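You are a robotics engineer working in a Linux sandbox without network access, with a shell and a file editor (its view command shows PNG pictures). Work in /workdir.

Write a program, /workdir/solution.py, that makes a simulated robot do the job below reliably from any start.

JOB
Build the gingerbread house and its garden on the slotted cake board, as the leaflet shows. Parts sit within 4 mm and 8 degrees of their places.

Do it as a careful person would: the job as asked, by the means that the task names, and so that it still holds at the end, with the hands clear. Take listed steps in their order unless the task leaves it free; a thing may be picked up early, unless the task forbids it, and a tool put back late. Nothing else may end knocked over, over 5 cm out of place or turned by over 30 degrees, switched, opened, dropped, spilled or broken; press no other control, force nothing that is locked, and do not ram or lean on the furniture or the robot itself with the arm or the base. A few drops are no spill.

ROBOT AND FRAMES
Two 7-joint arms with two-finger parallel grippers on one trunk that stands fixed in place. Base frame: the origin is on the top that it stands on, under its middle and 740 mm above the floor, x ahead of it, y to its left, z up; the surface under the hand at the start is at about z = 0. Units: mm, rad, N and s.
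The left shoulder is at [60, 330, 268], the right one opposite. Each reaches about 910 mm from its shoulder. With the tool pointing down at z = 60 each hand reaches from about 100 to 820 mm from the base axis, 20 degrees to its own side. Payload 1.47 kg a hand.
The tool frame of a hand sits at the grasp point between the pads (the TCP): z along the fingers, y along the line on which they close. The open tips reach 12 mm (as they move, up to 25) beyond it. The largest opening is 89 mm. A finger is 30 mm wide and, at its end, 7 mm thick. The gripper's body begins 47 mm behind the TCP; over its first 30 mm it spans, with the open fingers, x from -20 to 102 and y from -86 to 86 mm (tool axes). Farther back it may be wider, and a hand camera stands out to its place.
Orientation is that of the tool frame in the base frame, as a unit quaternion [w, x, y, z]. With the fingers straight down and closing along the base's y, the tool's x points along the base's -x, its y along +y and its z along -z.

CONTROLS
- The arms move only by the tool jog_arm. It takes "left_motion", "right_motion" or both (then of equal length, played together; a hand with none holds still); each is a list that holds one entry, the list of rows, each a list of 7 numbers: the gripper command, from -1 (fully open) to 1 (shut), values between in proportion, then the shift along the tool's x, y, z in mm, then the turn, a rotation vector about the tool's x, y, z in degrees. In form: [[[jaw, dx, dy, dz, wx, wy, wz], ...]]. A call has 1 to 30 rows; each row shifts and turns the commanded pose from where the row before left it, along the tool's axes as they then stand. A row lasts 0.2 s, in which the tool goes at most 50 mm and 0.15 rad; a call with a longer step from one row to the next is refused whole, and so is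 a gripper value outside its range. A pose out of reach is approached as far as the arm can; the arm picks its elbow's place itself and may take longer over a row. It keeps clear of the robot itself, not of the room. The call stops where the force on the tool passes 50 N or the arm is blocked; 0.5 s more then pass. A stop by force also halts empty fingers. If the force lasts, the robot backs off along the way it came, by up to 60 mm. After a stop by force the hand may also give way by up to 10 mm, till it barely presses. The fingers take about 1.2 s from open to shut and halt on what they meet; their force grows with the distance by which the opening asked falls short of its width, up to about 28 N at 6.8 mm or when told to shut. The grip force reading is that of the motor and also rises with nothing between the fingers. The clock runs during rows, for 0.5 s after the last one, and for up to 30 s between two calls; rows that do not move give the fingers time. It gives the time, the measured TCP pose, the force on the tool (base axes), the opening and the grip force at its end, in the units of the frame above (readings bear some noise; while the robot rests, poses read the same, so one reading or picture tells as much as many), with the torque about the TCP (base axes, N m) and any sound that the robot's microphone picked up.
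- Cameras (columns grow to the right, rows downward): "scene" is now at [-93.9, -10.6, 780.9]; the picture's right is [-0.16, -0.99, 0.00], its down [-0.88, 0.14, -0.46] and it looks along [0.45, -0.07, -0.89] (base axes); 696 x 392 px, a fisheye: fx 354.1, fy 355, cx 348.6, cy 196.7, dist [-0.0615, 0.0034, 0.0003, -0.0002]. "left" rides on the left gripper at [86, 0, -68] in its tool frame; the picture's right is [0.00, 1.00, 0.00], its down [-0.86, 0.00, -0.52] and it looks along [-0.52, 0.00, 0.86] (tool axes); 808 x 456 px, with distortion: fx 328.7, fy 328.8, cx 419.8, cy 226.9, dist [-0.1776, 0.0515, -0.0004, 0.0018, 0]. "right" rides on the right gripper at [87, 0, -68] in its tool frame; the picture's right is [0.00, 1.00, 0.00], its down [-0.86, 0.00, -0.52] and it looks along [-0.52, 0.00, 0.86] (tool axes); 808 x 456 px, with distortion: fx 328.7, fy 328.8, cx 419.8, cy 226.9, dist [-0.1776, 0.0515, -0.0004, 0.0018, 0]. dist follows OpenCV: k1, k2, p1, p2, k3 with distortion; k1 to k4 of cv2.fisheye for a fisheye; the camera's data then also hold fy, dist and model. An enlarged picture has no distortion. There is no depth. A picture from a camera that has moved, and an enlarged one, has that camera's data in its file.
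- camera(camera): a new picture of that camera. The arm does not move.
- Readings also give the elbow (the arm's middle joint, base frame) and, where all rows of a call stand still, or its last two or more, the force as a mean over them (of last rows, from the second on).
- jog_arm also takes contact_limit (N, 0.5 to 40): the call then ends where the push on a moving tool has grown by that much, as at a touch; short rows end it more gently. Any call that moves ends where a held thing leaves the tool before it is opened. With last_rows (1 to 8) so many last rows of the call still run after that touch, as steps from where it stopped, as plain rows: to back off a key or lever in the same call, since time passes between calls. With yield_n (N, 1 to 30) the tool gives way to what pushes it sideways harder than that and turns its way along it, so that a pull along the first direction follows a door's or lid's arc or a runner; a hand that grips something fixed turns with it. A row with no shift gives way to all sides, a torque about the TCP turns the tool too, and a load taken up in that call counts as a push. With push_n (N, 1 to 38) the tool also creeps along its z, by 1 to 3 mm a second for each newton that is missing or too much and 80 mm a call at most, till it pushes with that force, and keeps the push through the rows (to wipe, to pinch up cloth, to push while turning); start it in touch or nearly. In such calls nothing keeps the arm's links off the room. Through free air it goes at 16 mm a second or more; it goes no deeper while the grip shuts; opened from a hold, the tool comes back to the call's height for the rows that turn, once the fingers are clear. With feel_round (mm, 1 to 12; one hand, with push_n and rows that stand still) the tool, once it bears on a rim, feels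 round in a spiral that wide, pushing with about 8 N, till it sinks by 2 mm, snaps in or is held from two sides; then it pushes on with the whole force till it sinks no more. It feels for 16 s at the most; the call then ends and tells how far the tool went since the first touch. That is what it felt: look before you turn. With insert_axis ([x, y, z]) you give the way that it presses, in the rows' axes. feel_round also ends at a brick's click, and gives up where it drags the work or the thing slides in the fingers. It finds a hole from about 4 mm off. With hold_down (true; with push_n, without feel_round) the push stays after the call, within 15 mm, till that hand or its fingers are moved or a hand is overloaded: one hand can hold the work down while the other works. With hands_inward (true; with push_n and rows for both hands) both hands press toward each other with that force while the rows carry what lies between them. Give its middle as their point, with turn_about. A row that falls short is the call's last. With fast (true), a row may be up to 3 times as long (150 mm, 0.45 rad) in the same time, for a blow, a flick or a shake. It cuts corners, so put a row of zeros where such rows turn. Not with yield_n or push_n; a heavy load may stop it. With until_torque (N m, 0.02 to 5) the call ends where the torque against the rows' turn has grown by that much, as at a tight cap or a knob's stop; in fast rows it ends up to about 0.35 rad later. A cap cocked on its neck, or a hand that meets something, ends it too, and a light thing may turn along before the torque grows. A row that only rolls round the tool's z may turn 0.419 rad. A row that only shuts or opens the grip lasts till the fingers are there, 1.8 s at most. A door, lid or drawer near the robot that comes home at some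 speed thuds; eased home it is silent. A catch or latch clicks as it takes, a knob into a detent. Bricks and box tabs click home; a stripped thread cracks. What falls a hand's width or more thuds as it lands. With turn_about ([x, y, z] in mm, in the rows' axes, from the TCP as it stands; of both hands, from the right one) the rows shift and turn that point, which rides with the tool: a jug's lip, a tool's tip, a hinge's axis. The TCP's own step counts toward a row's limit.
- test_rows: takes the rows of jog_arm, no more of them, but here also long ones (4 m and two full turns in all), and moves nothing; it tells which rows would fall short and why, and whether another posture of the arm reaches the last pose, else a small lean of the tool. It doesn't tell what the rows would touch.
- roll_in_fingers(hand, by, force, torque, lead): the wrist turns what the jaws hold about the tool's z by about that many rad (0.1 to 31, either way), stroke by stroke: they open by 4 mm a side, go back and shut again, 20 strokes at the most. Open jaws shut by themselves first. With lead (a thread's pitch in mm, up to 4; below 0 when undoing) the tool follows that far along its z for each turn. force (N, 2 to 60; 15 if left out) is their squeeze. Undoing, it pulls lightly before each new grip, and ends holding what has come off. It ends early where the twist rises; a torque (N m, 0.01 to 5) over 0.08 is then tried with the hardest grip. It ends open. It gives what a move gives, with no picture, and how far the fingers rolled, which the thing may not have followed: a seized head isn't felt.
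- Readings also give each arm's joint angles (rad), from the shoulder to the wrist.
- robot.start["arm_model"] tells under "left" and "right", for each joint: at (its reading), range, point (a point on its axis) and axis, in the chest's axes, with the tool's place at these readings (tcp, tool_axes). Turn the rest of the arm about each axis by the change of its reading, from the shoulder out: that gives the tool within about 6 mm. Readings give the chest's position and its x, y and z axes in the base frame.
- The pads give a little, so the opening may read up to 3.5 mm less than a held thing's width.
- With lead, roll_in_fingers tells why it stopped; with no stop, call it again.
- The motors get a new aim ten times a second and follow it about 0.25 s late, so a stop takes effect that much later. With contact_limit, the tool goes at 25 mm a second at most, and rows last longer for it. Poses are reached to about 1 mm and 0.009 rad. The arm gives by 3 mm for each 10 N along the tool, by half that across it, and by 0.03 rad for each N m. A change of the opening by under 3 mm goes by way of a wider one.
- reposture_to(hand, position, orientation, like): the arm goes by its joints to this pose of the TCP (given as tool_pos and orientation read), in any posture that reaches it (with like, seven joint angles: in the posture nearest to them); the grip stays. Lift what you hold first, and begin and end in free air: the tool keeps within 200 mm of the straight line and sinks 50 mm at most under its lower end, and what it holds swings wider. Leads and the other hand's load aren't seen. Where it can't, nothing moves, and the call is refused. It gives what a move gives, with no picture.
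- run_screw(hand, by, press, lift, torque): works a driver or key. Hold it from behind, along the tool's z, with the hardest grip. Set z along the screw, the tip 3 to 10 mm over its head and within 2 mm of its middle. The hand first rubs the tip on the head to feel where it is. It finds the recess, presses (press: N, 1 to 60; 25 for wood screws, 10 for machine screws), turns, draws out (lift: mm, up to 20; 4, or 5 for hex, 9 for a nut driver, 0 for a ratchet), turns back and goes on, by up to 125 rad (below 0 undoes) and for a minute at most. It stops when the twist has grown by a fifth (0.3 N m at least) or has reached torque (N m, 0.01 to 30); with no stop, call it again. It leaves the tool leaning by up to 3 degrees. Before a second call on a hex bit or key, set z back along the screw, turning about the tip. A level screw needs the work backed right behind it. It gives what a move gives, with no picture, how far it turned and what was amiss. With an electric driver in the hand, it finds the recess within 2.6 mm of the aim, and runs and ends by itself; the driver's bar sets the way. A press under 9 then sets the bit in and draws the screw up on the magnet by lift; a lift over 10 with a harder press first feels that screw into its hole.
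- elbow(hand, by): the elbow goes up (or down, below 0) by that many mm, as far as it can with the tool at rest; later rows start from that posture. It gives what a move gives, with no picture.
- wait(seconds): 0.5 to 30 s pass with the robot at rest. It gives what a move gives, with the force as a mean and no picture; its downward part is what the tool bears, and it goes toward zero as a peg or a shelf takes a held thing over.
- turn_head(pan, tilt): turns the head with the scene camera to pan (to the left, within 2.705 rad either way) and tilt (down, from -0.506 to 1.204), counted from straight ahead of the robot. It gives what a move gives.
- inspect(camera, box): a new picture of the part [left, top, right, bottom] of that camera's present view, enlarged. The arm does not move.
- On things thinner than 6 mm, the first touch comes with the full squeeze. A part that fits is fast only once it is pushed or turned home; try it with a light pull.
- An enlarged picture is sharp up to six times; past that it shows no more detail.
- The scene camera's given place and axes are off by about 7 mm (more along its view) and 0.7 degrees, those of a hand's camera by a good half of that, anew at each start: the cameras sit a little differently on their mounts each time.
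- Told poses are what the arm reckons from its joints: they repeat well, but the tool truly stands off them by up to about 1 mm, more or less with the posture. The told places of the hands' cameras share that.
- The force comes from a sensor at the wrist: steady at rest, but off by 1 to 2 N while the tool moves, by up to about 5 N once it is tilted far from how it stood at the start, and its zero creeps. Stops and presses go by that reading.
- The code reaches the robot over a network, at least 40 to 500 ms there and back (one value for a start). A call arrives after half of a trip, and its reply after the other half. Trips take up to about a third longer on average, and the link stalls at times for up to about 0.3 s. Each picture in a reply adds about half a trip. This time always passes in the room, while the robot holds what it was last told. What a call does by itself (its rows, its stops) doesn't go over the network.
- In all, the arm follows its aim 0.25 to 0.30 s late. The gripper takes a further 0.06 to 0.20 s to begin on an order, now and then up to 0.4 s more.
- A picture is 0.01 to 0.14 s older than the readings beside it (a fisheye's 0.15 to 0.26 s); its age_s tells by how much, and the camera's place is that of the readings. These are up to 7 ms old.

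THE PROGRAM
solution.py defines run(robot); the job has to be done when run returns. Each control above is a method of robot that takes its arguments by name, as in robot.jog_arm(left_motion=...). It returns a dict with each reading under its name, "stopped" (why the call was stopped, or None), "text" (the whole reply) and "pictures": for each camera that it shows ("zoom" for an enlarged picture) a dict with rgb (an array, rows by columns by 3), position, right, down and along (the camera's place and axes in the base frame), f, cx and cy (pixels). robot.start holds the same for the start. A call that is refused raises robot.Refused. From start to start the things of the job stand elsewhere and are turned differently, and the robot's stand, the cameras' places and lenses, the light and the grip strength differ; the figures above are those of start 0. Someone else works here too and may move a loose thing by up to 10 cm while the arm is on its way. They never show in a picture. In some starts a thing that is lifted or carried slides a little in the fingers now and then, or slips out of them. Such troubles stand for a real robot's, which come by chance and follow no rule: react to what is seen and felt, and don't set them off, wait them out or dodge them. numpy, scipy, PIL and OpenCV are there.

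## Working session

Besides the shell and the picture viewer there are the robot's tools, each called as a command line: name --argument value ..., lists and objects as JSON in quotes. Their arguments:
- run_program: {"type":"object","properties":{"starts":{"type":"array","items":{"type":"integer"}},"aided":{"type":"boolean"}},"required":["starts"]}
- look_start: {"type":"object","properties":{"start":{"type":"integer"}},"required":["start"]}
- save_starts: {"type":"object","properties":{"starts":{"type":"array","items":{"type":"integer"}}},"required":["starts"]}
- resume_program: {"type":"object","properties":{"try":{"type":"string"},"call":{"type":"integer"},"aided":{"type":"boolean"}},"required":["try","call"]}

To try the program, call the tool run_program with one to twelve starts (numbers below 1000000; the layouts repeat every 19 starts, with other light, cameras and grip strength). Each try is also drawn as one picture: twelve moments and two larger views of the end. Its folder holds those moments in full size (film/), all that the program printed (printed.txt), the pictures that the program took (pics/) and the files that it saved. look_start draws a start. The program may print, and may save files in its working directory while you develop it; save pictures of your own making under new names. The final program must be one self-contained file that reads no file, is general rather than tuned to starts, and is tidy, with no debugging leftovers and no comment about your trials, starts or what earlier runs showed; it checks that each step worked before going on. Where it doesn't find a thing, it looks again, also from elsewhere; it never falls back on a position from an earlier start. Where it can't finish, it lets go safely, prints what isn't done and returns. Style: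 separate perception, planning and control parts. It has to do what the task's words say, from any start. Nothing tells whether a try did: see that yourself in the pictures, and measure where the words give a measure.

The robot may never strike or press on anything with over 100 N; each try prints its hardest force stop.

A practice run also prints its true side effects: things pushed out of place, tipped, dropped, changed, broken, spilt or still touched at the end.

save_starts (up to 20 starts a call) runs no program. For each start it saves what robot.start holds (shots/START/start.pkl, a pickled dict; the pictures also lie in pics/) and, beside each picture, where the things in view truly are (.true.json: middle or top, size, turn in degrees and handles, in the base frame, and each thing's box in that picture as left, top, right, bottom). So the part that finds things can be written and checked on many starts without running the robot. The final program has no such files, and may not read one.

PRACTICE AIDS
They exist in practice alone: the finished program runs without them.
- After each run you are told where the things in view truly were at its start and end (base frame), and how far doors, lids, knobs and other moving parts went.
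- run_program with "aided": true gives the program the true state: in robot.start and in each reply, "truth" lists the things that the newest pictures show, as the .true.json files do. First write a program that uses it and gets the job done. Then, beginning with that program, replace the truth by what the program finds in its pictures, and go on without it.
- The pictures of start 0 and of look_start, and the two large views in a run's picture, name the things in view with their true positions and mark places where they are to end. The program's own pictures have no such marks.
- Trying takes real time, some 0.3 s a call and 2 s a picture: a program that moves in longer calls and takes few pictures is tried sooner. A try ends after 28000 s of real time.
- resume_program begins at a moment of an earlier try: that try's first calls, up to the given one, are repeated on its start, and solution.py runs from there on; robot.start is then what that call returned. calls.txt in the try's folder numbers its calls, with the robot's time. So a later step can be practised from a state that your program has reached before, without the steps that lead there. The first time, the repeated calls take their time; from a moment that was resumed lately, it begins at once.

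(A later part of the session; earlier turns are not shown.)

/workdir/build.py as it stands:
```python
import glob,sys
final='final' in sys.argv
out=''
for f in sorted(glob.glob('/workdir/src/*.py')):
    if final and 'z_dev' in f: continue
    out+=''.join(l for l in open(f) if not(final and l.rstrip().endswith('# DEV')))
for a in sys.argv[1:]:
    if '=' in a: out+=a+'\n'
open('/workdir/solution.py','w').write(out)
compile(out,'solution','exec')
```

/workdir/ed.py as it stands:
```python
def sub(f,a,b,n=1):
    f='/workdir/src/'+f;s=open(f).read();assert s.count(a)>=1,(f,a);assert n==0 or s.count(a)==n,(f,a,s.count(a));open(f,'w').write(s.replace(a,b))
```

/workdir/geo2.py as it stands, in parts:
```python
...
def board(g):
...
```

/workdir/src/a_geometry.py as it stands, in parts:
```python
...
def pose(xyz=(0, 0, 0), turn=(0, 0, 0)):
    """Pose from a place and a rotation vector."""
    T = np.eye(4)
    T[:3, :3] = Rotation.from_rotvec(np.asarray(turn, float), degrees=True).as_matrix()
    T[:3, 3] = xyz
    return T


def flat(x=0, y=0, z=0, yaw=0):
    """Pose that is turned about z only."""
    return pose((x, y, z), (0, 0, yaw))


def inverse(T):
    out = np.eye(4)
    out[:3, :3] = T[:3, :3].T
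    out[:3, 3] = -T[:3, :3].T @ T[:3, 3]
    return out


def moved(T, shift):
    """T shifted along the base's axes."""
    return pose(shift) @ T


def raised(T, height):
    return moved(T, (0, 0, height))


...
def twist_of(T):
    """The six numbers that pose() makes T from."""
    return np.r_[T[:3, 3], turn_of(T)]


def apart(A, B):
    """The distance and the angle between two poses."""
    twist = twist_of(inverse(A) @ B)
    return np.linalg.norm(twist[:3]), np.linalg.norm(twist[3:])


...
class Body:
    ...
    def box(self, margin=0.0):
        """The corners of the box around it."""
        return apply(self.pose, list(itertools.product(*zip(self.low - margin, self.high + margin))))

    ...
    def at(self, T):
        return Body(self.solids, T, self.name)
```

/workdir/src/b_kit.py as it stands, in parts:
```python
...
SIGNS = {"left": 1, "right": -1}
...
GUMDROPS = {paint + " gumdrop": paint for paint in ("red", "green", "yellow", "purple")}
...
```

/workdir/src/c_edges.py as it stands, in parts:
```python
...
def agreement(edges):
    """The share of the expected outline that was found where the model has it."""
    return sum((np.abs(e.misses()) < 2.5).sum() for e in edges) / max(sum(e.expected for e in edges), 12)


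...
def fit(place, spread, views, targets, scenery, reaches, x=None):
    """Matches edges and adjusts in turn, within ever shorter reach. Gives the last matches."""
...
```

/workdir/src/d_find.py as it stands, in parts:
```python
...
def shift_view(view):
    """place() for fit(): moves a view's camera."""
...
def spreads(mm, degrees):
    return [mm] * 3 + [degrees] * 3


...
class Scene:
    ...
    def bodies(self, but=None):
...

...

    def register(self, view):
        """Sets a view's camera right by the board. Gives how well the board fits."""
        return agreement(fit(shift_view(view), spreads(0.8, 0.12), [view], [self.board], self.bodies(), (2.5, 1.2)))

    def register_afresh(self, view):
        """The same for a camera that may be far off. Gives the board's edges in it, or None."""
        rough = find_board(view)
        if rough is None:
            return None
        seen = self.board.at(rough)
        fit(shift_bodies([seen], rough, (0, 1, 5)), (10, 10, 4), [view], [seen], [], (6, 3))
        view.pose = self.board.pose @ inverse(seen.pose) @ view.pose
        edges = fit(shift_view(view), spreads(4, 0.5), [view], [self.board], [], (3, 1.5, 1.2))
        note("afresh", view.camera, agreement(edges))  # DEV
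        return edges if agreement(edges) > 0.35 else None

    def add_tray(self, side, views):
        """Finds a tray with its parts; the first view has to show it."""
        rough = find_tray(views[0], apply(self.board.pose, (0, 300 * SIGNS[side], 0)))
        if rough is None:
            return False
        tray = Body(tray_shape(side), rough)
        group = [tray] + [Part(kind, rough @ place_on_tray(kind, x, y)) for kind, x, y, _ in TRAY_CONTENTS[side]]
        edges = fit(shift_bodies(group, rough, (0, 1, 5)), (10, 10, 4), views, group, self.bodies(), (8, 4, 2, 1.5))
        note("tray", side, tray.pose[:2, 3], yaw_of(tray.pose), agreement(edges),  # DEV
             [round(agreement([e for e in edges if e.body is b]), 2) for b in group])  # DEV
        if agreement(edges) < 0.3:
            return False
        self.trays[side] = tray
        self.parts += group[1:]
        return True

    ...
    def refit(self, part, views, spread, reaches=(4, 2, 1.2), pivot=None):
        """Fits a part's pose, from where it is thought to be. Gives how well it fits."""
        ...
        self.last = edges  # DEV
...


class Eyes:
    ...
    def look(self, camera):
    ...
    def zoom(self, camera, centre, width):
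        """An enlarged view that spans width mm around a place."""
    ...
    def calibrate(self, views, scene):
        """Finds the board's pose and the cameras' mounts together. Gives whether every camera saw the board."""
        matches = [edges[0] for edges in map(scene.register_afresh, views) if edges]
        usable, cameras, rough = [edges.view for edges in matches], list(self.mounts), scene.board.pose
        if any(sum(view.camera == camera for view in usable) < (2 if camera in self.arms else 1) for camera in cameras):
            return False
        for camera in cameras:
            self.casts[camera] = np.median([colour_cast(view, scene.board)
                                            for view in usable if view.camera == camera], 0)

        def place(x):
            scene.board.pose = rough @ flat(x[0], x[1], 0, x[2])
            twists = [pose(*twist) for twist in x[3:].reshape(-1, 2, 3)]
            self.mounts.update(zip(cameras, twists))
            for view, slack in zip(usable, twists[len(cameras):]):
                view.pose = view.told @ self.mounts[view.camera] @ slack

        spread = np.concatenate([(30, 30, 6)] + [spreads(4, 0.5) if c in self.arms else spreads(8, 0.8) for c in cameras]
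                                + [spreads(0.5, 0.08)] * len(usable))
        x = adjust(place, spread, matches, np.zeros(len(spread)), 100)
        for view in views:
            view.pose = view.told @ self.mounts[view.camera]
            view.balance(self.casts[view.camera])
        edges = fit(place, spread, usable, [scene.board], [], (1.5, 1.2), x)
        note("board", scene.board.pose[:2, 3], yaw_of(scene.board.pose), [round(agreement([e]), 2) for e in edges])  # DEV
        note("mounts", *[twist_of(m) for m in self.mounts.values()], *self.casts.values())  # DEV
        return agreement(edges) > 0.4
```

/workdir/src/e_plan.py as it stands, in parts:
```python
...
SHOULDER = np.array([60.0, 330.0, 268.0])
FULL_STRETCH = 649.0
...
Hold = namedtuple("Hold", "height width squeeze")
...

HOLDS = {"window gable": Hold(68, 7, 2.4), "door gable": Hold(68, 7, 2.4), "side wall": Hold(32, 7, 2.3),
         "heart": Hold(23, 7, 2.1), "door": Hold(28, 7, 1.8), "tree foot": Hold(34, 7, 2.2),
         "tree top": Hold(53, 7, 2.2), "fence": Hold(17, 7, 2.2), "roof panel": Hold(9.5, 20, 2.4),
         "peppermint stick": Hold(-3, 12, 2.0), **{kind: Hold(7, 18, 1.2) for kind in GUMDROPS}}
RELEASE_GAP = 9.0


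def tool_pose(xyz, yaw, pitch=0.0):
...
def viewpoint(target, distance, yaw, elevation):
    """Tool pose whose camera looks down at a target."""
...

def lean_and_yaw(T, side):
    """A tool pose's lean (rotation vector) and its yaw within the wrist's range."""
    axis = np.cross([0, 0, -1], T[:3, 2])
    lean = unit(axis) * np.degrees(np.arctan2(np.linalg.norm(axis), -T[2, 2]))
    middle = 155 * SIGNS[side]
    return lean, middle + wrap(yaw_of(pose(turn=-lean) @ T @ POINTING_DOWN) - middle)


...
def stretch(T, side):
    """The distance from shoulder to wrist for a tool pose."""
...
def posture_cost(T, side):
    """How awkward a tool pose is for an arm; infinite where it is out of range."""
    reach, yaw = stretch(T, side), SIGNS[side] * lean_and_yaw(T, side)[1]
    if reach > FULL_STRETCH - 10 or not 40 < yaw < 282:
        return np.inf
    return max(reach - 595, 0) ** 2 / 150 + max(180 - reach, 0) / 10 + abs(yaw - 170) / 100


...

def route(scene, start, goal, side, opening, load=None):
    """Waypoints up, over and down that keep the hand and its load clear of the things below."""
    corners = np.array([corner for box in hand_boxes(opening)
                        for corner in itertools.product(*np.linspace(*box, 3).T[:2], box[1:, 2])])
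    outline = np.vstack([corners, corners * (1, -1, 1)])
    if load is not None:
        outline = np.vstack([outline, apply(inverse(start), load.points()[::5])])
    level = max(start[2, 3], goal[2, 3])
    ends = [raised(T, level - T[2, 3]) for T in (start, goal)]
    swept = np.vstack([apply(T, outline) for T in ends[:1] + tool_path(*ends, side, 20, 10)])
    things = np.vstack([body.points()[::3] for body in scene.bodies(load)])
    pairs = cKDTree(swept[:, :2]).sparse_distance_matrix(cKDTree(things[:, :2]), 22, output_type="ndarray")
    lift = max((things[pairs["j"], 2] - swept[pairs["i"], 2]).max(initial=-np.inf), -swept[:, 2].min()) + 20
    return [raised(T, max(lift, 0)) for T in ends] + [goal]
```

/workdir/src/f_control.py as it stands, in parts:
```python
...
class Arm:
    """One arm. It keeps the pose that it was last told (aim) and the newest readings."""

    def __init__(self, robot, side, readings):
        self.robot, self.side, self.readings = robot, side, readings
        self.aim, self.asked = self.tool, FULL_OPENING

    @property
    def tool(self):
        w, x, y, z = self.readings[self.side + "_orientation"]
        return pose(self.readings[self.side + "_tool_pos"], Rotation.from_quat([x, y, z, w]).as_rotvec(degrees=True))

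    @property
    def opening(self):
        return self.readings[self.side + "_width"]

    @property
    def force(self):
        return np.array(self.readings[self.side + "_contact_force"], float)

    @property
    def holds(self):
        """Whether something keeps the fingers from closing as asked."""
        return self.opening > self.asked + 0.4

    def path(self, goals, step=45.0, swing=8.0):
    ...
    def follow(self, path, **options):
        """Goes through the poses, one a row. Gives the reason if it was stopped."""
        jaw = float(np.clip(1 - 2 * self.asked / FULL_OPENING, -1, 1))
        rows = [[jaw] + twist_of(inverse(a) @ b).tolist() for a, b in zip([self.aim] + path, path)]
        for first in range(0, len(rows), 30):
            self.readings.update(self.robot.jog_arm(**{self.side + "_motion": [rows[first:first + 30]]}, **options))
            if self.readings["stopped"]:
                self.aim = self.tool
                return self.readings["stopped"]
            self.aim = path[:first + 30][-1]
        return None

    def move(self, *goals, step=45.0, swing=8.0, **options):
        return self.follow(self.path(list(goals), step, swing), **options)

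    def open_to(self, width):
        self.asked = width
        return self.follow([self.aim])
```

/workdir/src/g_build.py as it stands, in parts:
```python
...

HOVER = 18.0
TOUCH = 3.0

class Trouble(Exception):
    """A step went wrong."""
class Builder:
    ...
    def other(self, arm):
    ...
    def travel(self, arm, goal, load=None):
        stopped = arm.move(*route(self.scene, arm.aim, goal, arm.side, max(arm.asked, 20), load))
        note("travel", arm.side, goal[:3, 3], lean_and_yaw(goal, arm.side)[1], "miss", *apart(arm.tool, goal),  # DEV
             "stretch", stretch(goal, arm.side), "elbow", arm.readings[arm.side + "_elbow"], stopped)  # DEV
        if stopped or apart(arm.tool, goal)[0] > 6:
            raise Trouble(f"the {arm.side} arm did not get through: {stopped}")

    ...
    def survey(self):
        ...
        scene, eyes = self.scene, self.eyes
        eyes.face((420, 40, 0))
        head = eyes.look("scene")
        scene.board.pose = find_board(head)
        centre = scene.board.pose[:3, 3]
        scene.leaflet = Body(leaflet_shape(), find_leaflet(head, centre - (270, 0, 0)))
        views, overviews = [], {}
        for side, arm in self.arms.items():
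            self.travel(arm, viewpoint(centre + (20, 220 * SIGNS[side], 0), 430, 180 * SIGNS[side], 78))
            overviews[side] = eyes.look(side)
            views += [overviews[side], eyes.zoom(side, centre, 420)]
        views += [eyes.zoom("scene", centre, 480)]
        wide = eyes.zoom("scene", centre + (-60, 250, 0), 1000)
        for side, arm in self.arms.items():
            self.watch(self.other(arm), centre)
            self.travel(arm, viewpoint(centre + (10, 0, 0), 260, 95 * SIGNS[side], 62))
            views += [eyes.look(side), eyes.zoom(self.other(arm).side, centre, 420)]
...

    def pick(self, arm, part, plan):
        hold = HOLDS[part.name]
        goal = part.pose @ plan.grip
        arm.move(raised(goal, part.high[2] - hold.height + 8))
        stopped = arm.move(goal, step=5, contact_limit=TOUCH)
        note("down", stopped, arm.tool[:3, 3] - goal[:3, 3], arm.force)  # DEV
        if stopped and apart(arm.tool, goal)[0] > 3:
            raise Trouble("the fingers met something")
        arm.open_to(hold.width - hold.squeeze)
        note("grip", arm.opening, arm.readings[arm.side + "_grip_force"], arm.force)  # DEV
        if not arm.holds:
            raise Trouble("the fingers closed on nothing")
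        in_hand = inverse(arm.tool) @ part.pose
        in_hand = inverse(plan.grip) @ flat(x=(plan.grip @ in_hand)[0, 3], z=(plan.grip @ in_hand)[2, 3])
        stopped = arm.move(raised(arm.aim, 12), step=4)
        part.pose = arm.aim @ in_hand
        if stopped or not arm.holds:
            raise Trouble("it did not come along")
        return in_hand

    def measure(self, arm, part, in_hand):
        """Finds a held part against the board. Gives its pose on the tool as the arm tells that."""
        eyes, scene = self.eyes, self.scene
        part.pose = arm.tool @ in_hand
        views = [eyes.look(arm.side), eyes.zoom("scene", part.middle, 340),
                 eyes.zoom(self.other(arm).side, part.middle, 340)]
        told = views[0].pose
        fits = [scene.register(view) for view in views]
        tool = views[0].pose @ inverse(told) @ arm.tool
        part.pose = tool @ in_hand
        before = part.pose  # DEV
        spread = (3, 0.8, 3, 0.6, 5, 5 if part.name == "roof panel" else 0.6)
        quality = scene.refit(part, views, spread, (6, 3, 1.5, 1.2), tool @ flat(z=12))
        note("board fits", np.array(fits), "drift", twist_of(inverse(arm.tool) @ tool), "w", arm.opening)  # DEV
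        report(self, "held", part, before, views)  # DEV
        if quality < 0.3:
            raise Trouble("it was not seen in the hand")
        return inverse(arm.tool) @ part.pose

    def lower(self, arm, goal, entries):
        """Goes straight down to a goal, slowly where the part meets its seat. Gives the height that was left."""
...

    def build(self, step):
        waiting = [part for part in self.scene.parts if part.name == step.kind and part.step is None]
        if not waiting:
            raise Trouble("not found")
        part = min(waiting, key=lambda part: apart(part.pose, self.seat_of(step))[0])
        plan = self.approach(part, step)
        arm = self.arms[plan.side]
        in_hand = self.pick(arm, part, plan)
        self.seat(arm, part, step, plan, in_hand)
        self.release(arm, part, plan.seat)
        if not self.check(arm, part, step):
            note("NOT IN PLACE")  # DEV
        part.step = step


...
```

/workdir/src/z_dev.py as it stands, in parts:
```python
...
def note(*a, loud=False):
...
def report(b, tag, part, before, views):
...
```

run_program --starts '[0,8,16]' --aided true

```text
start 0: the program ran to its end; ended at 152 s after 120 calls; force stops 0; side effects: none; picture: runs/012_start0/film.png
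truly, at the start (base frame, mm): slotted cake board middle [496.0, 48.0, 12.0], turned 93.0 degrees; gingerbread door gable middle [435.0, -235.0, 56.0], turned 90.0 degrees; gingerbread window gable middle [390.0, -235.0, 56.0], turned 90.0 degrees; gingerbread side wall middle [480.0, -291.0, 34.0], turned 90.0 degrees; gingerbread roof panel middle [581.0, -291.0, 15.0], turned 90.0 degrees; gingerbread tree foot middle [435.0, 305.0, 35.0], turned 90.0 degrees; gingerbread tree top middle [390.0, 305.0, 43.0], turned 90.0 degrees; gingerbread fence middle [480.0, 301.0, 23.0], turned 90.0 degrees; gingerbread side wall middle [480.0, -179.0, 34.0], turned 90.0 degrees; gingerbread roof panel middle [581.0, -179.0, 15.0], turned 90.0 degrees; gingerbread tree foot middle [435.0, 405.0, 35.0], turned 90.0 degrees; gingerbread tree top middle [390.0, 405.0, 43.0], turned 90.0 degrees; gingerbread fence middle [480.0, 409.0, 23.0], turned 90.0 degrees; gingerbread door middle [525.0, 305.0, 28.0], turned 90.0 degrees; gingerbread heart middle [525.0, 405.0, 27.0], turned 90.0 degrees; peppermint stick middle [573.0, 355.0, 17.0], turned 0.0 degrees
truly, at the end (base frame, mm): slotted cake board middle [496.0, 48.0, 12.0], turned 93.0 degrees; gingerbread door gable middle [435.0, -235.0, 56.0], turned 90.0 degrees; gingerbread window gable middle [390.0, -235.0, 56.0], turned 90.0 degrees; gingerbread side wall middle [480.0, -291.0, 34.0], turned 90.0 degrees; gingerbread roof panel middle [581.0, -291.0, 15.0], turned 90.0 degrees; gingerbread tree foot middle [430.0, 310.0, 35.0], turned 87.0 degrees; gingerbread tree top middle [385.0, 312.0, 43.0], turned 87.0 degrees; gingerbread fence middle [475.0, 303.0, 23.0], turned 87.0 degrees; gingerbread side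 wall middle [480.0, -179.0, 34.0], turned 90.0 degrees; gingerbread roof panel middle [581.0, -179.0, 15.0], turned 90.0 degrees; gingerbread tree foot middle [435.0, 410.0, 35.0], turned 87.0 degrees; gingerbread tree top middle [390.0, 413.0, 43.0], turned 87.0 degrees; gingerbread fence middle [480.0, 411.0, 23.0], turned 87.0 degrees; gingerbread door middle [519.0, 305.0, 28.0], turned 87.0 degrees; gingerbread heart middle [525.0, 405.0, 27.0], turned 90.0 degrees; peppermint stick middle [570.0, 353.0, 17.0], turned -3.0 degrees
6.1 6.6/3.4 6.6/2.5 6.6/1.7 6.6/0.1 6.6/0.1 7.3/0.0 6.6/0.1
5.9 6.6/3.5 6.6/3.1 6.6/3.3 6.6/2.4 6.6/1.8 6.6/0.9 6.6/1.1
5.7 6.6/3.2 6.6/3.8 6.6/4.2 6.6/3.1 6.6/3.2 6.6/2.9 6.6/3.2
5.4 6.6/3.7 6.6/3.9 6.6/4.1 6.6/4.2 6.6/3.5 6.6/3.4 6.6/3.9
5.0 6.3/22.5 6.3/23.7 6.6/4.5 6.6/4.3 6.6/3.7 6.6/3.9 6.6/4.0
yaw 5 6.6/3.5>6.6/4.1 6.6/4.2>6.6/3.7 6.6/4.1>6.6/3.6 6.6/4.4>6.6/3.5 6.6/4.2>6.6/4.3 6.6/3.7>6.6/4.4
yaw 9 6.3/19.0>6.3/19.7 6.6/6.9>6.6/6.5 6.6/5.3>6.6/5.3 6.6/4.9>6.6/3.5 6.6/5.0>6.6/4.4 6.6/4.3>6.6/4.1

start 8: the program ran to its end; ended at 154 s after 120 calls; force stops 0; side effects: none; picture: runs/012_start8/film.png
truly, at the start (base frame, mm): slotted cake board middle [535.0, -90.0, 12.0], turned 90.0 degrees; gingerbread door gable middle [481.0, -386.0, 56.0], turned 88.0 degrees; gingerbread window gable middle [436.0, -385.0, 56.0], turned 88.0 degrees; gingerbread side wall middle [524.0, -444.0, 34.0], turned 88.0 degrees; gingerbread roof panel middle [625.0, -447.0, 15.0], turned 88.0 degrees; gingerbread tree foot middle [485.0, 155.0, 35.0], turned 90.0 degrees; gingerbread tree top middle [440.0, 155.0, 43.0], turned 90.0 degrees; gingerbread fence middle [530.0, 151.0, 23.0], turned 90.0 degrees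; gingerbread side wall middle [528.0, -332.0, 34.0], turned 88.0 degrees; gingerbread roof panel middle [628.0, -335.0, 15.0], turned 88.0 degrees; gingerbread tree foot middle [485.0, 255.0, 35.0], turned 90.0 degrees; gingerbread tree top middle [440.0, 255.0, 43.0], turned 90.0 degrees; gingerbread fence middle [530.0, 259.0, 23.0], turned 90.0 degrees; gingerbread door middle [575.0, 155.0, 28.0], turned 90.0 degrees; gingerbread heart middle [575.0, 255.0, 27.0], turned 90.0 degrees; peppermint stick middle [623.0, 205.0, 17.0], turned 0.0 degrees
truly, at the end (base frame, mm): slotted cake board middle [535.0, -90.0, 12.0], turned 90.0 degrees; gingerbread door gable middle [481.0, -386.0, 56.0], turned 88.0 degrees; gingerbread window gable middle [436.0, -385.0, 56.0], turned 88.0 degrees; gingerbread side wall middle [524.0, -444.0, 34.0], turned 88.0 degrees; gingerbread roof panel middle [625.0, -447.0, 15.0], turned 88.0 degrees; gingerbread tree foot middle [484.0, 156.0, 35.0], turned 89.0 degrees; gingerbread tree top middle [439.0, 157.0, 43.0], turned 89.0 degrees; gingerbread fence middle [529.0, 151.0, 23.0], turned 89.0 degrees; gingerbread side wall middle [528.0, -332.0, 34.0], turned 88.0 degrees; gingerbread roof panel middle [628.0, -335.0, 15.0], turned 88.0 degrees; gingerbread tree foot middle [485.0, 256.0, 35.0], turned 89.0 degrees; gingerbread tree top middle [440.0, 257.0, 43.0], turned 89.0 degrees; gingerbread fence middle [530.0, 259.0, 23.0], turned 89.0 degrees; gingerbread door middle [574.0, 155.0, 28.0], turned 89.0 degrees; gingerbread heart middle [576.0, 253.0, 27.0], turned 90.0 degrees; peppermint stick middle [623.0, 204.0, 17.0], turned -1.0 degrees
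6.1 6.8/3.0 6.5/1.1 6.5/1.3 6.5/1.1 6.5/1.5 6.5/0.7 6.5/1.0
5.9 6.8/3.4 6.8/0.1 6.8/0.0 6.8/0.1 6.8/0.0 6.5/0.1 6.5/0.1
5.7 6.8/3.4 6.5/2.3 6.5/2.3 6.5/2.4 6.5/2.3 6.0/2.8 6.0/3.1
5.4 6.8/3.9 6.0/3.9 6.5/4.8 6.0/4.7 6.0/25.0 6.5/0.8 6.5/0.4
5.0 6.0/23.0 6.0/5.3 6.0/5.7 6.0/5.7 6.0/5.0 6.0/4.3 6.0/4.3
yaw 5 6.0/5.1>6.0/5.0 6.0/5.2>6.0/5.6 6.0/5.7>6.0/5.5 6.0/5.0>6.0/5.6 6.0/5.1>6.0/5.1 6.0/5.6>6.0/5.3
yaw 9 6.5/6.0>6.0/5.6 6.5/5.8>6.0/5.1 6.5/5.3>6.0/5.2 6.5/5.3>6.0/5.7 6.5/5.4>6.0/5.2 6.5/5.4>6.0/6.0

start 16: the program ran to its end; ended at 150 s after 120 calls; force stops 0; side effects: none; picture: runs/012_start16/film.png
truly, at the start (base frame, mm): slotted cake board middle [514.0, 17.0, 12.0], turned 95.0 degrees; gingerbread door gable middle [431.0, -273.0, 56.0], turned 91.0 degrees; gingerbread window gable middle [386.0, -274.0, 56.0], turned 91.0 degrees; gingerbread side wall middle [477.0, -328.0, 34.0], turned 91.0 degrees; gingerbread roof panel middle [578.0, -327.0, 15.0], turned 91.0 degrees; gingerbread tree foot middle [435.0, 255.0, 35.0], turned 90.0 degrees; gingerbread tree top middle [390.0, 255.0, 43.0], turned 90.0 degrees; gingerbread fence middle [480.0, 251.0, 23.0], turned 90.0 degrees; gingerbread side wall middle [475.0, -216.0, 34.0], turned 91.0 degrees; gingerbread roof panel middle [576.0, -215.0, 15.0], turned 91.0 degrees; gingerbread tree foot middle [435.0, 355.0, 35.0], turned 90.0 degrees; gingerbread tree top middle [390.0, 355.0, 43.0], turned 90.0 degrees; gingerbread fence middle [480.0, 359.0, 23.0], turned 90.0 degrees; gingerbread door middle [525.0, 255.0, 28.0], turned 90.0 degrees; gingerbread heart middle [525.0, 355.0, 27.0], turned 90.0 degrees; peppermint stick middle [573.0, 305.0, 17.0], turned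 1.0 degrees
truly, at the end (base frame, mm): slotted cake board middle [514.0, 17.0, 12.0], turned 95.0 degrees; gingerbread door gable middle [431.0, -273.0, 56.0], turned 91.0 degrees; gingerbread window gable middle [386.0, -274.0, 56.0], turned 91.0 degrees; gingerbread side wall middle [477.0, -328.0, 34.0], turned 91.0 degrees; gingerbread roof panel middle [578.0, -327.0, 15.0], turned 91.0 degrees; gingerbread tree foot middle [435.0, 256.0, 35.0], turned 89.0 degrees; gingerbread tree top middle [390.0, 256.0, 43.0], turned 89.0 degrees; gingerbread fence middle [480.0, 251.0, 23.0], turned 89.0 degrees; gingerbread side wall middle [475.0, -216.0, 34.0], turned 91.0 degrees; gingerbread roof panel middle [576.0, -215.0, 15.0], turned 91.0 degrees; gingerbread tree foot middle [436.0, 356.0, 35.0], turned 89.0 degrees; gingerbread tree top middle [391.0, 356.0, 43.0], turned 89.0 degrees; gingerbread fence middle [481.0, 359.0, 23.0], turned 89.0 degrees; gingerbread door middle [525.0, 255.0, 28.0], turned 89.0 degrees; gingerbread heart middle [526.0, 355.0, 27.0], turned 90.0 degrees; peppermint stick middle [574.0, 304.0, 17.0], turned -1.0 degrees
6.1 6.7/2.0 6.7/1.9 6.7/0.1 6.7/0.1 6.7/0.1 7.0/0.0 6.7/0.0
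5.9 6.7/2.5 6.7/2.1 6.7/1.4 6.7/1.5 6.7/1.6 6.7/1.0 6.7/2.1
5.7 6.7/3.0 6.7/3.1 6.7/3.1 6.7/2.4 6.7/2.5 6.7/2.0 6.7/2.6
5.4 6.7/2.8 6.7/3.6 6.7/3.8 6.7/3.6 6.7/3.1 6.7/2.8 6.7/2.9
5.0 6.4/18.8 6.7/3.4 6.7/3.2 6.7/2.6 6.7/3.2 6.7/2.8 6.7/3.7
yaw 5 6.7/3.7>6.7/3.3 6.7/3.0>6.7/3.3 6.7/3.6>6.7/2.7 6.7/3.2>6.7/3.9 6.7/3.5>6.7/3.3 6.7/3.9>6.7/3.1
yaw 9 7.7/5.0>6.7/3.6 7.7/5.0>6.7/3.7 7.7/5.0>6.7/3.6 7.7/4.6>6.7/3.5 7.7/5.5>6.7/4.0 7.7/4.8>6.7/3.3
```

```bash
cd /workdir && python3 - <<'E'
from ed import sub
sub('e_plan.py','''HOLDS = {"window gable": Hold(68, 7, 2.4), "door gable": Hold(68, 7, 2.4), "side wall": Hold(32, 7, 2.3),
         "heart": Hold(23, 7, 2.1), "door": Hold(28, 7, 1.8), "tree foot": Hold(34, 7, 2.2),
         "tree top": Hold(53, 7, 2.2), "fence": Hold(17, 7, 2.2), "roof panel": Hold(9.5, 20, 2.4),
         "peppermint stick": Hold(-3, 12, 2.0), **{kind: Hold(7, 18, 1.2) for kind in GUMDROPS}}''',
'''# Fingers that are set much under 6 mm may squeeze with their full force, which a door does not bear.
HOLDS = {"window gable": Hold(68, 7, 1.55), "door gable": Hold(68, 7, 1.55), "side wall": Hold(32, 7, 1.5),
         "heart": Hold(23, 7, 1.4), "door": Hold(28, 7, 1.25), "tree foot": Hold(34, 7, 1.4),
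         "tree top": Hold(53, 7, 1.4), "fence": Hold(17, 7, 1.4), "roof panel": Hold(9.5, 20, 2.8),
         "peppermint stick": Hold(-3, 12, 2.0), **{kind: Hold(7, 18, 1.7) for kind in GUMDROPS}}''')
sub('e_plan.py','''def lean_and_yaw(T, side):''','''def easy_yaw(T, side):
    """The yaw at which the wrist is in the middle of its range: the camera faces away from the shoulder."""
    return np.degrees(np.arctan2(T[1, 3] - SIGNS[side] * SHOULDER[1], T[0, 3] - SHOULDER[0])) + 180 * SIGNS[side]


def lean_and_yaw(T, side):''')
sub('e_plan.py','    middle = 155 * SIGNS[side]\n','    middle = easy_yaw(T, side)\n')
sub('e_plan.py','''    reach, yaw = stretch(T, side), SIGNS[side] * lean_and_yaw(T, side)[1]
    if reach > FULL_STRETCH - 10 or not 40 < yaw < 282:
        return np.inf
    return max(reach - 595, 0) ** 2 / 150 + max(180 - reach, 0) / 10 + abs(yaw - 170) / 100''','''    reach, twist = stretch(T, side), abs(lean_and_yaw(T, side)[1] - easy_yaw(T, side))
    if reach > FULL_STRETCH - 10 or twist > 140:
        return np.inf
    return max(reach - 595, 0) ** 2 / 150 + max(180 - reach, 0) / 10 + (twist / 100) ** 2''')
sub('e_plan.py','''def route(scene''','''def way_in(step, seat):
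    """A part's poses from its hover down to its seat, closer together where it meets something."""
    def down(T, high, low, entries):
        heights = [high]
        while heights[-1] > low:
            gap = min(abs(heights[-1] - entry) for entry in entries)
            heights.append(max(heights[-1] - np.clip(gap / 2 - 0.5, 1, 5), low))
        return [raised(T, z) for z in heights]

    if step.kind == "side wall":  # askew, it passes between the gables with room to spare
        return (down(seat @ flat(yaw=22), 68 + HOVER, 18, (0,)) + [seat @ flat(z=18, yaw=yaw) for yaw in range(18, 0, -3)]
                + down(seat, 18, DROP, (step.entry,)))
    return down(seat, step.entry + HOVER, DROP, (step.entry, 25) if step.kind == "tree top" else (step.entry,))


def route(scene''')
sub('e_plan.py','RELEASE_GAP = 9.0\n','RELEASE_GAP = 9.0\nHOVER, DROP = 18.0, 0.5\n')
sub('f_control.py','''        """Whether something keeps the fingers from closing as asked."""
        return self.opening > self.asked + 0.4
''','''        """Whether something keeps the fingers from closing as asked."""
        return self.squeeze > 0.8 or self.opening > self.asked + 0.65
''')
sub('f_control.py','''    @property
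    def holds''','''    @property
    def squeeze(self):
        return self.readings[self.side + "_grip_force"]

    @property
    def holds''')
sub('f_control.py','''            self.aim = path[:first + 30][-1]
        return None
''','''            self.aim = path[:first + 30][-1]
        # The arm's own aim drifts from the sum of the rows; the readings show by how much.
        self.miss = self.tool[:3, 3] - self.aim[:3, 3]
        if np.linalg.norm(self.force) < 3:
            self.aim = moved(self.aim, 0.3 * self.miss)
        return None
''')
sub('f_control.py','''    def open_to''','''    def unwind(self):
        """Rolls the hand a little toward the middle of the wrist's range."""
        roll = SIGNS[self.side] * np.clip(np.degrees(self.readings[self.side + "_joint angles"][6]), -44, 44)
        self.follow([self.aim @ flat(yaw=roll * k / 2) for k in (1, 2)])

    def open_to''')
sub('d_find.py','''    def register(self, view):
        """Sets a view's camera right by the board. Gives how well the board fits."""
        return agreement(fit(shift_view(view), spreads(0.8, 0.12), [view], [self.board], self.bodies(), (2.5, 1.2)))
''','''    def move_board(self, to):
        """Puts the board, with what is built on it, at a new pose."""
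        shift = to @ inverse(self.board.pose)
        for body in [self.board] + [part for part in self.parts if part.step]:
            body.pose = shift @ body.pose

    def register(self, views):
        """Follows the board if it has slid, then sets the views' cameras right by it. Gives how well it fits."""
        known = self.board.pose
        fit(lambda x: self.move_board(known @ flat(x[0], x[1], 0, x[2])), (3, 3, 1), views, [self.board], self.bodies(),
            (5, 2.5))
        slid = apart(known, self.board.pose)
        if slid[0] < 2 and slid[1] < 0.7:
            self.move_board(known)
        else:  # DEV
            note("BOARD SLID", twist_of(inverse(known) @ self.board.pose))  # DEV
        return [agreement(fit(shift_view(view), spreads(0.8, 0.12), [view], [self.board], self.bodies(), (2.5, 1.2)))
                for view in views]
''')
s=open('src/g_build.py').read()
a=s.index('    def pick(self');b=s.index('    def build(self')
s=s[:a]+'''    def pick(self, arm, part, plan):
        """Takes the part. Gives its pose on the tool."""
        hold = HOLDS[part.name]
        goal = part.pose @ plan.grip
        arm.move(raised(goal, part.high[2] - hold.height + 8))
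        stopped = arm.move(goal, step=5, contact_limit=TOUCH)
        note("down", stopped and "STOPPED", arm.tool[:3, 3] - goal[:3, 3], arm.force)  # DEV
        if stopped and apart(arm.tool, goal)[0] > 3:
            raise Trouble("the fingers met something")
        for extra in (0, 0.1, 0.2):
            arm.open_to(hold.width - hold.squeeze - extra)
            note("grip", arm.asked, arm.opening, arm.squeeze, arm.force)  # DEV
            if arm.squeeze > 1.5:
                break
            arm.open_to(hold.width + RELEASE_GAP)
        else:
            raise Trouble("the fingers closed on nothing")
        off = (plan.grip @ inverse(arm.tool) @ part.pose)[:3, 3]
        in_hand = inverse(plan.grip) @ flat(off[0], 0, off[2])
        stopped = arm.move(raised(arm.aim, 12), step=4)
        part.pose = arm.aim @ in_hand
        if stopped or not arm.holds:
            raise Trouble("it did not come along")
        return in_hand

    def look_round(self, arm, part):
        """Views of a part at the board, set right by the board, and the tool's pose as they have it."""
        views = [self.eyes.look(arm.side)]
        if part.name != "roof panel":
            views += [self.eyes.zoom(camera, part.middle, 340) for camera in ("scene", self.other(arm).side)]
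        on_camera = inverse(views[0].pose) @ arm.tool
        fits = self.scene.register(views)
        note("fits", np.array(fits), "drift", twist_of(inverse(arm.tool) @ views[0].pose @ on_camera), "w", arm.opening, arm.squeeze)  # DEV
        return views, views[0].pose @ on_camera

    def measure(self, arm, part, in_hand):
        """Finds a held part against the board. Gives its pose on the tool as the arm tells that."""
        part.pose = arm.tool @ in_hand
        views, tool = self.look_round(arm, part)
        part.pose = tool @ in_hand
        before = part.pose  # DEV
        spread = (3, 0.8, 3, 0.6, 5, 5 if part.name == "roof panel" else 0.6)
        quality = self.scene.refit(part, views, spread, (6, 3, 1.5, 1.2), tool @ flat(z=12))
        report(self, "held", part, before, views)  # DEV
        if quality < 0.3:
            raise Trouble("it was not seen in the hand")
        return inverse(arm.tool) @ part.pose

    def seat(self, arm, part, step, plan, in_hand):
        """Carries a held part to its seat and lowers it in."""
        on_board = inverse(self.scene.board.pose) @ plan.seat
        self.travel(arm, way_in(step, plan.seat)[0] @ inverse(in_hand), part)
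        for _ in range(3):
            in_hand = self.measure(arm, part, in_hand)
            way = [T @ inverse(in_hand) for T in way_in(step, self.scene.board.pose @ on_board)]
            stopped = arm.follow(arm.path(way[:1], 4, 3) + way[1:], contact_limit=TOUCH)
            note("lower", stopped and "STOPPED", arm.tool[:3, 3] - way[-1][:3, 3], arm.force, "w", arm.opening)  # DEV
            if arm.tool[2, 3] - way[-1][2, 3] < 2.5:
                self.measure(arm, part, in_hand)
                seat = self.scene.board.pose @ on_board
                if (part.box()[:, 2] - part.at(seat).box()[:, 2]).max() < 5:
                    return seat
            arm.follow([T for T in way[::-1] if T[2, 3] > arm.aim[2, 3] - 0.1][::2] + way[:1])
        raise Trouble("it does not go into its seat")

    def release(self, arm, part, seat):
        hold = HOLDS[part.name]
        arm.open_to(hold.width + RELEASE_GAP)
        part.pose = seat
        clear = moved(arm.aim, seat[:3, 2] * (part.high[2] - hold.height + 5))
        arm.follow(arm.path([clear], 10) + [raised(clear, 30)])

    def check(self, arm, part, step):
        """Whether a part is seen at its seat."""
        views, _ = self.look_round(arm, part)
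        seat = part.pose
        spread = (2, 2, 2, 3, 3, 0.1) if step.kind in GUMDROPS else (2, 2, 2, 3, 3, 3)
        quality = self.scene.refit(part, views, spread)
        report(self, "placed", part, seat, views)  # DEV
        return quality > 0.3 and np.linalg.norm(part.middle - part.at(seat).middle) < 3.5 and apart(part.pose, seat)[1] < 6

'''+s[b:]
open('src/g_build.py','w').write(s)
sub('g_build.py','''        self.seat(arm, part, step, plan, in_hand)
        self.release(arm, part, plan.seat)
        if not self.check(arm, part, step):
            note("NOT IN PLACE")  # DEV
        part.step = step
''','''        self.release(arm, part, self.seat(arm, part, step, plan, in_hand))
        part.step = step
        if not self.check(arm, part, step):
            note("NOT IN PLACE")  # DEV
''')
sub('g_build.py','HOVER = 18.0\n','')
sub('g_build.py','''            self.travel(arm, viewpoint(centre + (20, 220''','''            arm.unwind()
            self.travel(arm, viewpoint(centre + (20, 220''')
sub('g_build.py','''"miss", *apart(arm.tool, goal),  # DEV''','''"miss", arm.miss, apart(arm.tool, goal)[1],  # DEV''')
sub('d_find.py','[round(agreement([e]), 2) for e in edges])','np.array([agreement([e]) for e in edges]))')
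sub('d_find.py','[round(agreement([e for e in edges if e.body is b]), 2) for b in group])','np.array([agreement([e for e in edges if e.body is b]) for b in group]))')
sub('d_find.py','''        note("afresh", view.camera, agreement(edges))  # DEV\n''','')
E
python3 build.py
```

```text
(no output)
```

run_program --starts '[0,8,12,16]' --aided true

```text
start 0: the program ran to its end; ended at 63 s after 39 calls; force stops 0; side effects: house back is still touched; picture: runs/013_start0/film.png
truly, at the start (base frame, mm): slotted cake board middle [496.0, 48.0, 12.0], turned 93.0 degrees; gingerbread door gable middle [435.0, -235.0, 56.0], turned 90.0 degrees; gingerbread window gable middle [390.0, -235.0, 56.0], turned 90.0 degrees; gingerbread side wall middle [480.0, -291.0, 34.0], turned 90.0 degrees; gingerbread roof panel middle [581.0, -291.0, 15.0], turned 90.0 degrees; gingerbread tree foot middle [435.0, 305.0, 35.0], turned 90.0 degrees; gingerbread tree top middle [390.0, 305.0, 43.0], turned 90.0 degrees; gingerbread fence middle [480.0, 301.0, 23.0], turned 90.0 degrees; gingerbread side wall middle [480.0, -179.0, 34.0], turned 90.0 degrees; gingerbread roof panel middle [581.0, -179.0, 15.0], turned 90.0 degrees; gingerbread tree foot middle [435.0, 405.0, 35.0], turned 90.0 degrees; gingerbread tree top middle [390.0, 405.0, 43.0], turned 90.0 degrees; gingerbread fence middle [480.0, 409.0, 23.0], turned 90.0 degrees; gingerbread door middle [525.0, 305.0, 28.0], turned 90.0 degrees; gingerbread heart middle [525.0, 405.0, 27.0], turned 90.0 degrees; peppermint stick middle [573.0, 355.0, 17.0], turned 0.0 degrees
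truly, at the end (base frame, mm): slotted cake board middle [496.0, 48.0, 12.0], turned 93.0 degrees; gingerbread door gable middle [435.0, -235.0, 56.0], turned 90.0 degrees; gingerbread window gable middle [400.0, 43.0, 93.0], turned 93.0 degrees; gingerbread side wall middle [480.0, -291.0, 34.0], turned 90.0 degrees; gingerbread roof panel middle [581.0, -291.0, 15.0], turned 90.0 degrees; gingerbread tree foot middle [435.0, 305.0, 35.0], turned 90.0 degrees; gingerbread tree top middle [390.0, 305.0, 43.0], turned 90.0 degrees; gingerbread fence middle [480.0, 301.0, 23.0], turned 90.0 degrees; gingerbread side wall middle [480.0, -179.0, 34.0], turned 90.0 degrees; gingerbread roof panel middle [581.0, -179.0, 15.0], turned 90.0 degrees; gingerbread tree foot middle [435.0, 405.0, 35.0], turned 90.0 degrees; gingerbread tree top middle [390.0, 405.0, 43.0], turned 90.0 degrees; gingerbread fence middle [480.0, 409.0, 23.0], turned 90.0 degrees; gingerbread door middle [525.0, 305.0, 28.0], turned 90.0 degrees; gingerbread heart middle [525.0, 405.0, 27.0], turned 90.0 degrees; peppermint stick middle [573.0, 355.0, 17.0], turned 0.0 degrees
solution.py:423: RuntimeWarning: invalid value encountered in cast
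  cv2.fillPoly(mask, [np.rint((outline - low) * 16).astype(np.int32)], 1, shift=4)
solution.py:342: RuntimeWarning: invalid value encountered in cast
  u, v = np.moveaxis(np.rint(pixels).astype(int), -1, 0)
solution.py:32: RuntimeWarning: overflow encountered in matmul
  out[:3, 3] = -T[:3, :3].T @ T[:3, 3]
solution.py:691: RuntimeWarning: invalid value encountered in matmul
  shift = to @ inverse(self.board.pose)
solution.py:693: RuntimeWarning: overflow encountered in matmul
  body.pose = shift @ body.pose
solution.py:693: RuntimeWarning: invalid value encountered in matmul
  body.pose = shift @ body.pose
  r = _umath_linalg.det(a, signature=signature)
 File "solution.py", line 55, in twist_of
    return np.r_[T[:3, 3], turn_of(T)]
                           ~~~~~~~^^^
  File "solution.py", line 50, in turn_of
    return Rotation.from_matrix(T[:3, :3]).as_rotvec(degrees=True)
           ~~~~~~~~~~~~~~~~~~~~^^^^^^^^^^^
  File "scipy/spatial/transform/_rotation.pyx", line 1159, in scipy.spatial.transform._rotation.Rotation.from_matrix
    u, s, vh = gufunc(a, signature=signature)
               ~~~~~~^^^^^^^^^^^^^^^^^^^^^^^^
    raise LinAlgError("SVD did not converge")
numpy.linalg.LinAlgError: SVD did not converge

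start 8: the program ran to its end; ended at 68 s after 39 calls; force stops 0; side effects: house back is still touched; picture: runs/013_start8/film.png
truly, at the start (base frame, mm): slotted cake board middle [535.0, -90.0, 12.0], turned 90.0 degrees; gingerbread door gable middle [481.0, -386.0, 56.0], turned 88.0 degrees; gingerbread window gable middle [436.0, -385.0, 56.0], turned 88.0 degrees; gingerbread side wall middle [524.0, -444.0, 34.0], turned 88.0 degrees; gingerbread roof panel middle [625.0, -447.0, 15.0], turned 88.0 degrees; gingerbread tree foot middle [485.0, 155.0, 35.0], turned 90.0 degrees; gingerbread tree top middle [440.0, 155.0, 43.0], turned 90.0 degrees; gingerbread fence middle [530.0, 151.0, 23.0], turned 90.0 degrees; gingerbread side wall middle [528.0, -332.0, 34.0], turned 88.0 degrees; gingerbread roof panel middle [628.0, -335.0, 15.0], turned 88.0 degrees; gingerbread tree foot middle [485.0, 255.0, 35.0], turned 90.0 degrees; gingerbread tree top middle [440.0, 255.0, 43.0], turned 90.0 degrees; gingerbread fence middle [530.0, 259.0, 23.0], turned 90.0 degrees; gingerbread door middle [575.0, 155.0, 28.0], turned 90.0 degrees; gingerbread heart middle [575.0, 255.0, 27.0], turned 90.0 degrees; peppermint stick middle [623.0, 205.0, 17.0], turned 0.0 degrees
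truly, at the end (base frame, mm): slotted cake board middle [535.0, -90.0, 12.0], turned 90.0 degrees; gingerbread door gable middle [481.0, -386.0, 56.0], turned 88.0 degrees; gingerbread window gable middle [439.0, -90.0, 93.0], turned -90.0 degrees; gingerbread side wall middle [524.0, -444.0, 34.0], turned 88.0 degrees; gingerbread roof panel middle [625.0, -447.0, 15.0], turned 88.0 degrees; gingerbread tree foot middle [485.0, 155.0, 35.0], turned 90.0 degrees; gingerbread tree top middle [440.0, 155.0, 43.0], turned 90.0 degrees; gingerbread fence middle [530.0, 151.0, 23.0], turned 90.0 degrees; gingerbread side wall middle [528.0, -332.0, 34.0], turned 88.0 degrees; gingerbread roof panel middle [629.0, -335.0, 15.0], turned 88.0 degrees; gingerbread tree foot middle [485.0, 255.0, 35.0], turned 90.0 degrees; gingerbread tree top middle [440.0, 255.0, 43.0], turned 90.0 degrees; gingerbread fence middle [530.0, 259.0, 23.0], turned 90.0 degrees; gingerbread door middle [575.0, 155.0, 28.0], turned 90.0 degrees; gingerbread heart middle [575.0, 255.0, 27.0], turned 90.0 degrees; peppermint stick middle [623.0, 205.0, 17.0], turned 0.0 degrees
solution.py:423: RuntimeWarning: invalid value encountered in cast
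  cv2.fillPoly(mask, [np.rint((outline - low) * 16).astype(np.int32)], 1, shift=4)
solution.py:342: RuntimeWarning: invalid value encountered in cast
  u, v = np.moveaxis(np.rint(pixels).astype(int), -1, 0)
solution.py:693: RuntimeWarning: overflow encountered in matmul
  body.pose = shift @ body.pose
solution.py:504: RuntimeWarning: invalid value encountered in matmul
  pixels = self.view.pixels(apply(inverse(self.view.pose) @ self.body.pose, self.points))
solution.py:32: RuntimeWarning: invalid value encountered in matmul
  out[:3, 3] = -T[:3, :3].T @ T[:3, 3]
solution.py:691: RuntimeWarning: invalid value encountered in matmul
  shift = to @ inverse(self.board.pose)
solution.py:693: RuntimeWarning: invalid value encountered in matmul
  body.pose = shift @ body.pose
  r = _umath_linalg.det(a, signature=signature)
 File "solution.py", line 55, in twist_of
    return np.r_[T[:3, 3], turn_of(T)]
                           ~~~~~~~^^^
  File "solution.py", line 50, in turn_of
    return Rotation.from_matrix(T[:3, :3]).as_rotvec(degrees=True)
           ~~~~~~~~~~~~~~~~~~~~^^^^^^^^^^^
  File "scipy/spatial/transform/_rotation.pyx", line 1159, in scipy.spatial.transform._rotation.Rotation.from_matrix
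    u, s, vh = gufunc(a, signature=signature)
               ~~~~~~^^^^^^^^^^^^^^^^^^^^^^^^
    raise LinAlgError("SVD did not converge")
numpy.linalg.LinAlgError: SVD did not converge

start 12: the program ran to its end; ended at 58 s after 40 calls; force stops 0; side effects: none; picture: runs/013_start12/film.png
truly, at the start (base frame, mm): slotted cake board middle [551.0, 72.0, 12.0], turned 88.0 degrees; gingerbread door gable middle [487.0, -221.0, 56.0], turned 90.0 degrees; gingerbread window gable middle [442.0, -221.0, 56.0], turned 90.0 degrees; gingerbread side wall middle [532.0, -278.0, 34.0], turned 90.0 degrees; gingerbread roof panel middle [633.0, -278.0, 15.0], turned 90.0 degrees; gingerbread tree foot middle [485.0, 305.0, 35.0], turned 90.0 degrees; gingerbread tree top middle [440.0, 305.0, 43.0], turned 90.0 degrees; gingerbread fence middle [530.0, 301.0, 23.0], turned 90.0 degrees; gingerbread side wall middle [532.0, -166.0, 34.0], turned 90.0 degrees; gingerbread roof panel middle [633.0, -166.0, 15.0], turned 90.0 degrees; gingerbread tree foot middle [485.0, 405.0, 35.0], turned 90.0 degrees; gingerbread tree top middle [440.0, 405.0, 43.0], turned 90.0 degrees; gingerbread fence middle [530.0, 409.0, 23.0], turned 90.0 degrees; gingerbread door middle [575.0, 305.0, 28.0], turned 90.0 degrees; gingerbread heart middle [575.0, 405.0, 27.0], turned 90.0 degrees; peppermint stick middle [623.0, 355.0, 17.0], turned 0.0 degrees
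truly, at the end (base frame, mm): slotted cake board middle [551.0, 72.0, 12.0], turned 88.0 degrees; gingerbread door gable middle [487.0, -221.0, 56.0], turned 90.0 degrees; gingerbread window gable middle [455.0, 76.0, 64.0], turned 88.0 degrees; gingerbread side wall middle [532.0, -278.0, 34.0], turned 90.0 degrees; gingerbread roof panel middle [633.0, -278.0, 15.0], turned 90.0 degrees; gingerbread tree foot middle [485.0, 305.0, 35.0], turned 90.0 degrees; gingerbread tree top middle [440.0, 305.0, 43.0], turned 90.0 degrees; gingerbread fence middle [530.0, 301.0, 23.0], turned 90.0 degrees; gingerbread side wall middle [532.0, -166.0, 34.0], turned 90.0 degrees; gingerbread roof panel middle [633.0, -166.0, 15.0], turned 90.0 degrees; gingerbread tree foot middle [485.0, 405.0, 35.0], turned 90.0 degrees; gingerbread tree top middle [440.0, 405.0, 43.0], turned 90.0 degrees; gingerbread fence middle [530.0, 409.0, 23.0], turned 90.0 degrees; gingerbread door middle [575.0, 305.0, 28.0], turned 90.0 degrees; gingerbread heart middle [575.0, 405.0, 27.0], turned 90.0 degrees; peppermint stick middle [623.0, 355.0, 17.0], turned 0.0 degrees
^
  File "solution.py", line 1259, in check
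    views, _ = self.look_round(arm, part)
               ~~~~~~~~~~~~~~~^^^^^^^^^^^
  File "solution.py", line 1216, in look_round
    fits = self.scene.register(views)
  File "solution.py", line 700, in register
    slid = apart(known, self.board.pose)
  File "solution.py", line 60, in apart
    twist = twist_of(inverse(A) @ B)
  File "solution.py", line 55, in twist_of
    return np.r_[T[:3, 3], turn_of(T)]
                           ~~~~~~~^^^
  File "solution.py", line 50, in turn_of
    return Rotation.from_matrix(T[:3, :3]).as_rotvec(degrees=True)
           ~~~~~~~~~~~~~~~~~~~~^^^^^^^^^^^
  File "scipy/spatial/transform/_rotation.pyx", line 1143, in scipy.spatial.transform._rotation.Rotation.from_matrix
ValueError: Non-positive determinant (left-handed or null coordinate frame) in rotation matrix 0: [[0. 0. 0.]
 [0. 0. 0.]
 [0. 0. 0.]].

start 16: the program ran to its end; ended at 61 s after 40 calls; force stops 0; side effects: none; picture: runs/013_start16/film.png
truly, at the start (base frame, mm): slotted cake board middle [514.0, 17.0, 12.0], turned 95.0 degrees; gingerbread door gable middle [431.0, -273.0, 56.0], turned 91.0 degrees; gingerbread window gable middle [386.0, -274.0, 56.0], turned 91.0 degrees; gingerbread side wall middle [477.0, -328.0, 34.0], turned 91.0 degrees; gingerbread roof panel middle [578.0, -327.0, 15.0], turned 91.0 degrees; gingerbread tree foot middle [435.0, 255.0, 35.0], turned 90.0 degrees; gingerbread tree top middle [390.0, 255.0, 43.0], turned 90.0 degrees; gingerbread fence middle [480.0, 251.0, 23.0], turned 90.0 degrees; gingerbread side wall middle [475.0, -216.0, 34.0], turned 91.0 degrees; gingerbread roof panel middle [576.0, -215.0, 15.0], turned 91.0 degrees; gingerbread tree foot middle [435.0, 355.0, 35.0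], turned 90.0 degrees; gingerbread tree top middle [390.0, 355.0, 43.0], turned 90.0 degrees; gingerbread fence middle [480.0, 359.0, 23.0], turned 90.0 degrees; gingerbread door middle [525.0, 255.0, 28.0], turned 90.0 degrees; gingerbread heart middle [525.0, 355.0, 27.0], turned 90.0 degrees; peppermint stick middle [573.0, 305.0, 17.0], turned 1.0 degrees
truly, at the end (base frame, mm): slotted cake board middle [514.0, 17.0, 12.0], turned 95.0 degrees; gingerbread door gable middle [431.0, -273.0, 56.0], turned 91.0 degrees; gingerbread window gable middle [418.0, 9.0, 64.0], turned 95.0 degrees; gingerbread side wall middle [477.0, -328.0, 34.0], turned 91.0 degrees; gingerbread roof panel middle [578.0, -327.0, 15.0], turned 91.0 degrees; gingerbread tree foot middle [435.0, 255.0, 35.0], turned 90.0 degrees; gingerbread tree top middle [390.0, 255.0, 43.0], turned 90.0 degrees; gingerbread fence middle [480.0, 251.0, 23.0], turned 90.0 degrees; gingerbread side wall middle [475.0, -216.0, 34.0], turned 91.0 degrees; gingerbread roof panel middle [576.0, -215.0, 15.0], turned 91.0 degrees; gingerbread tree foot middle [435.0, 355.0, 35.0], turned 90.0 degrees; gingerbread tree top middle [390.0, 355.0, 43.0], turned 90.0 degrees; gingerbread fence middle [480.0, 359.0, 23.0], turned 90.0 degrees; gingerbread door middle [525.0, 255.0, 28.0], turned 90.0 degrees; gingerbread heart middle [525.0, 355.0, 27.0], turned 90.0 degrees; peppermint stick middle [573.0, 305.0, 17.0], turned 1.0 degrees
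^
  File "solution.py", line 1259, in check
    views, _ = self.look_round(arm, part)
               ~~~~~~~~~~~~~~~^^^^^^^^^^^
  File "solution.py", line 1216, in look_round
    fits = self.scene.register(views)
  File "solution.py", line 700, in register
    slid = apart(known, self.board.pose)
  File "solution.py", line 60, in apart
    twist = twist_of(inverse(A) @ B)
  File "solution.py", line 55, in twist_of
    return np.r_[T[:3, 3], turn_of(T)]
                           ~~~~~~~^^^
  File "solution.py", line 50, in turn_of
    return Rotation.from_matrix(T[:3, :3]).as_rotvec(degrees=True)
           ~~~~~~~~~~~~~~~~~~~~^^^^^^^^^^^
  File "scipy/spatial/transform/_rotation.pyx", line 1143, in scipy.spatial.transform._rotation.Rotation.from_matrix
ValueError: Non-positive determinant (left-handed or null coordinate frame) in rotation matrix 0: [[0. 0. 0.]
 [0. 0. 0.]
 [0. 0. 0.]].
```

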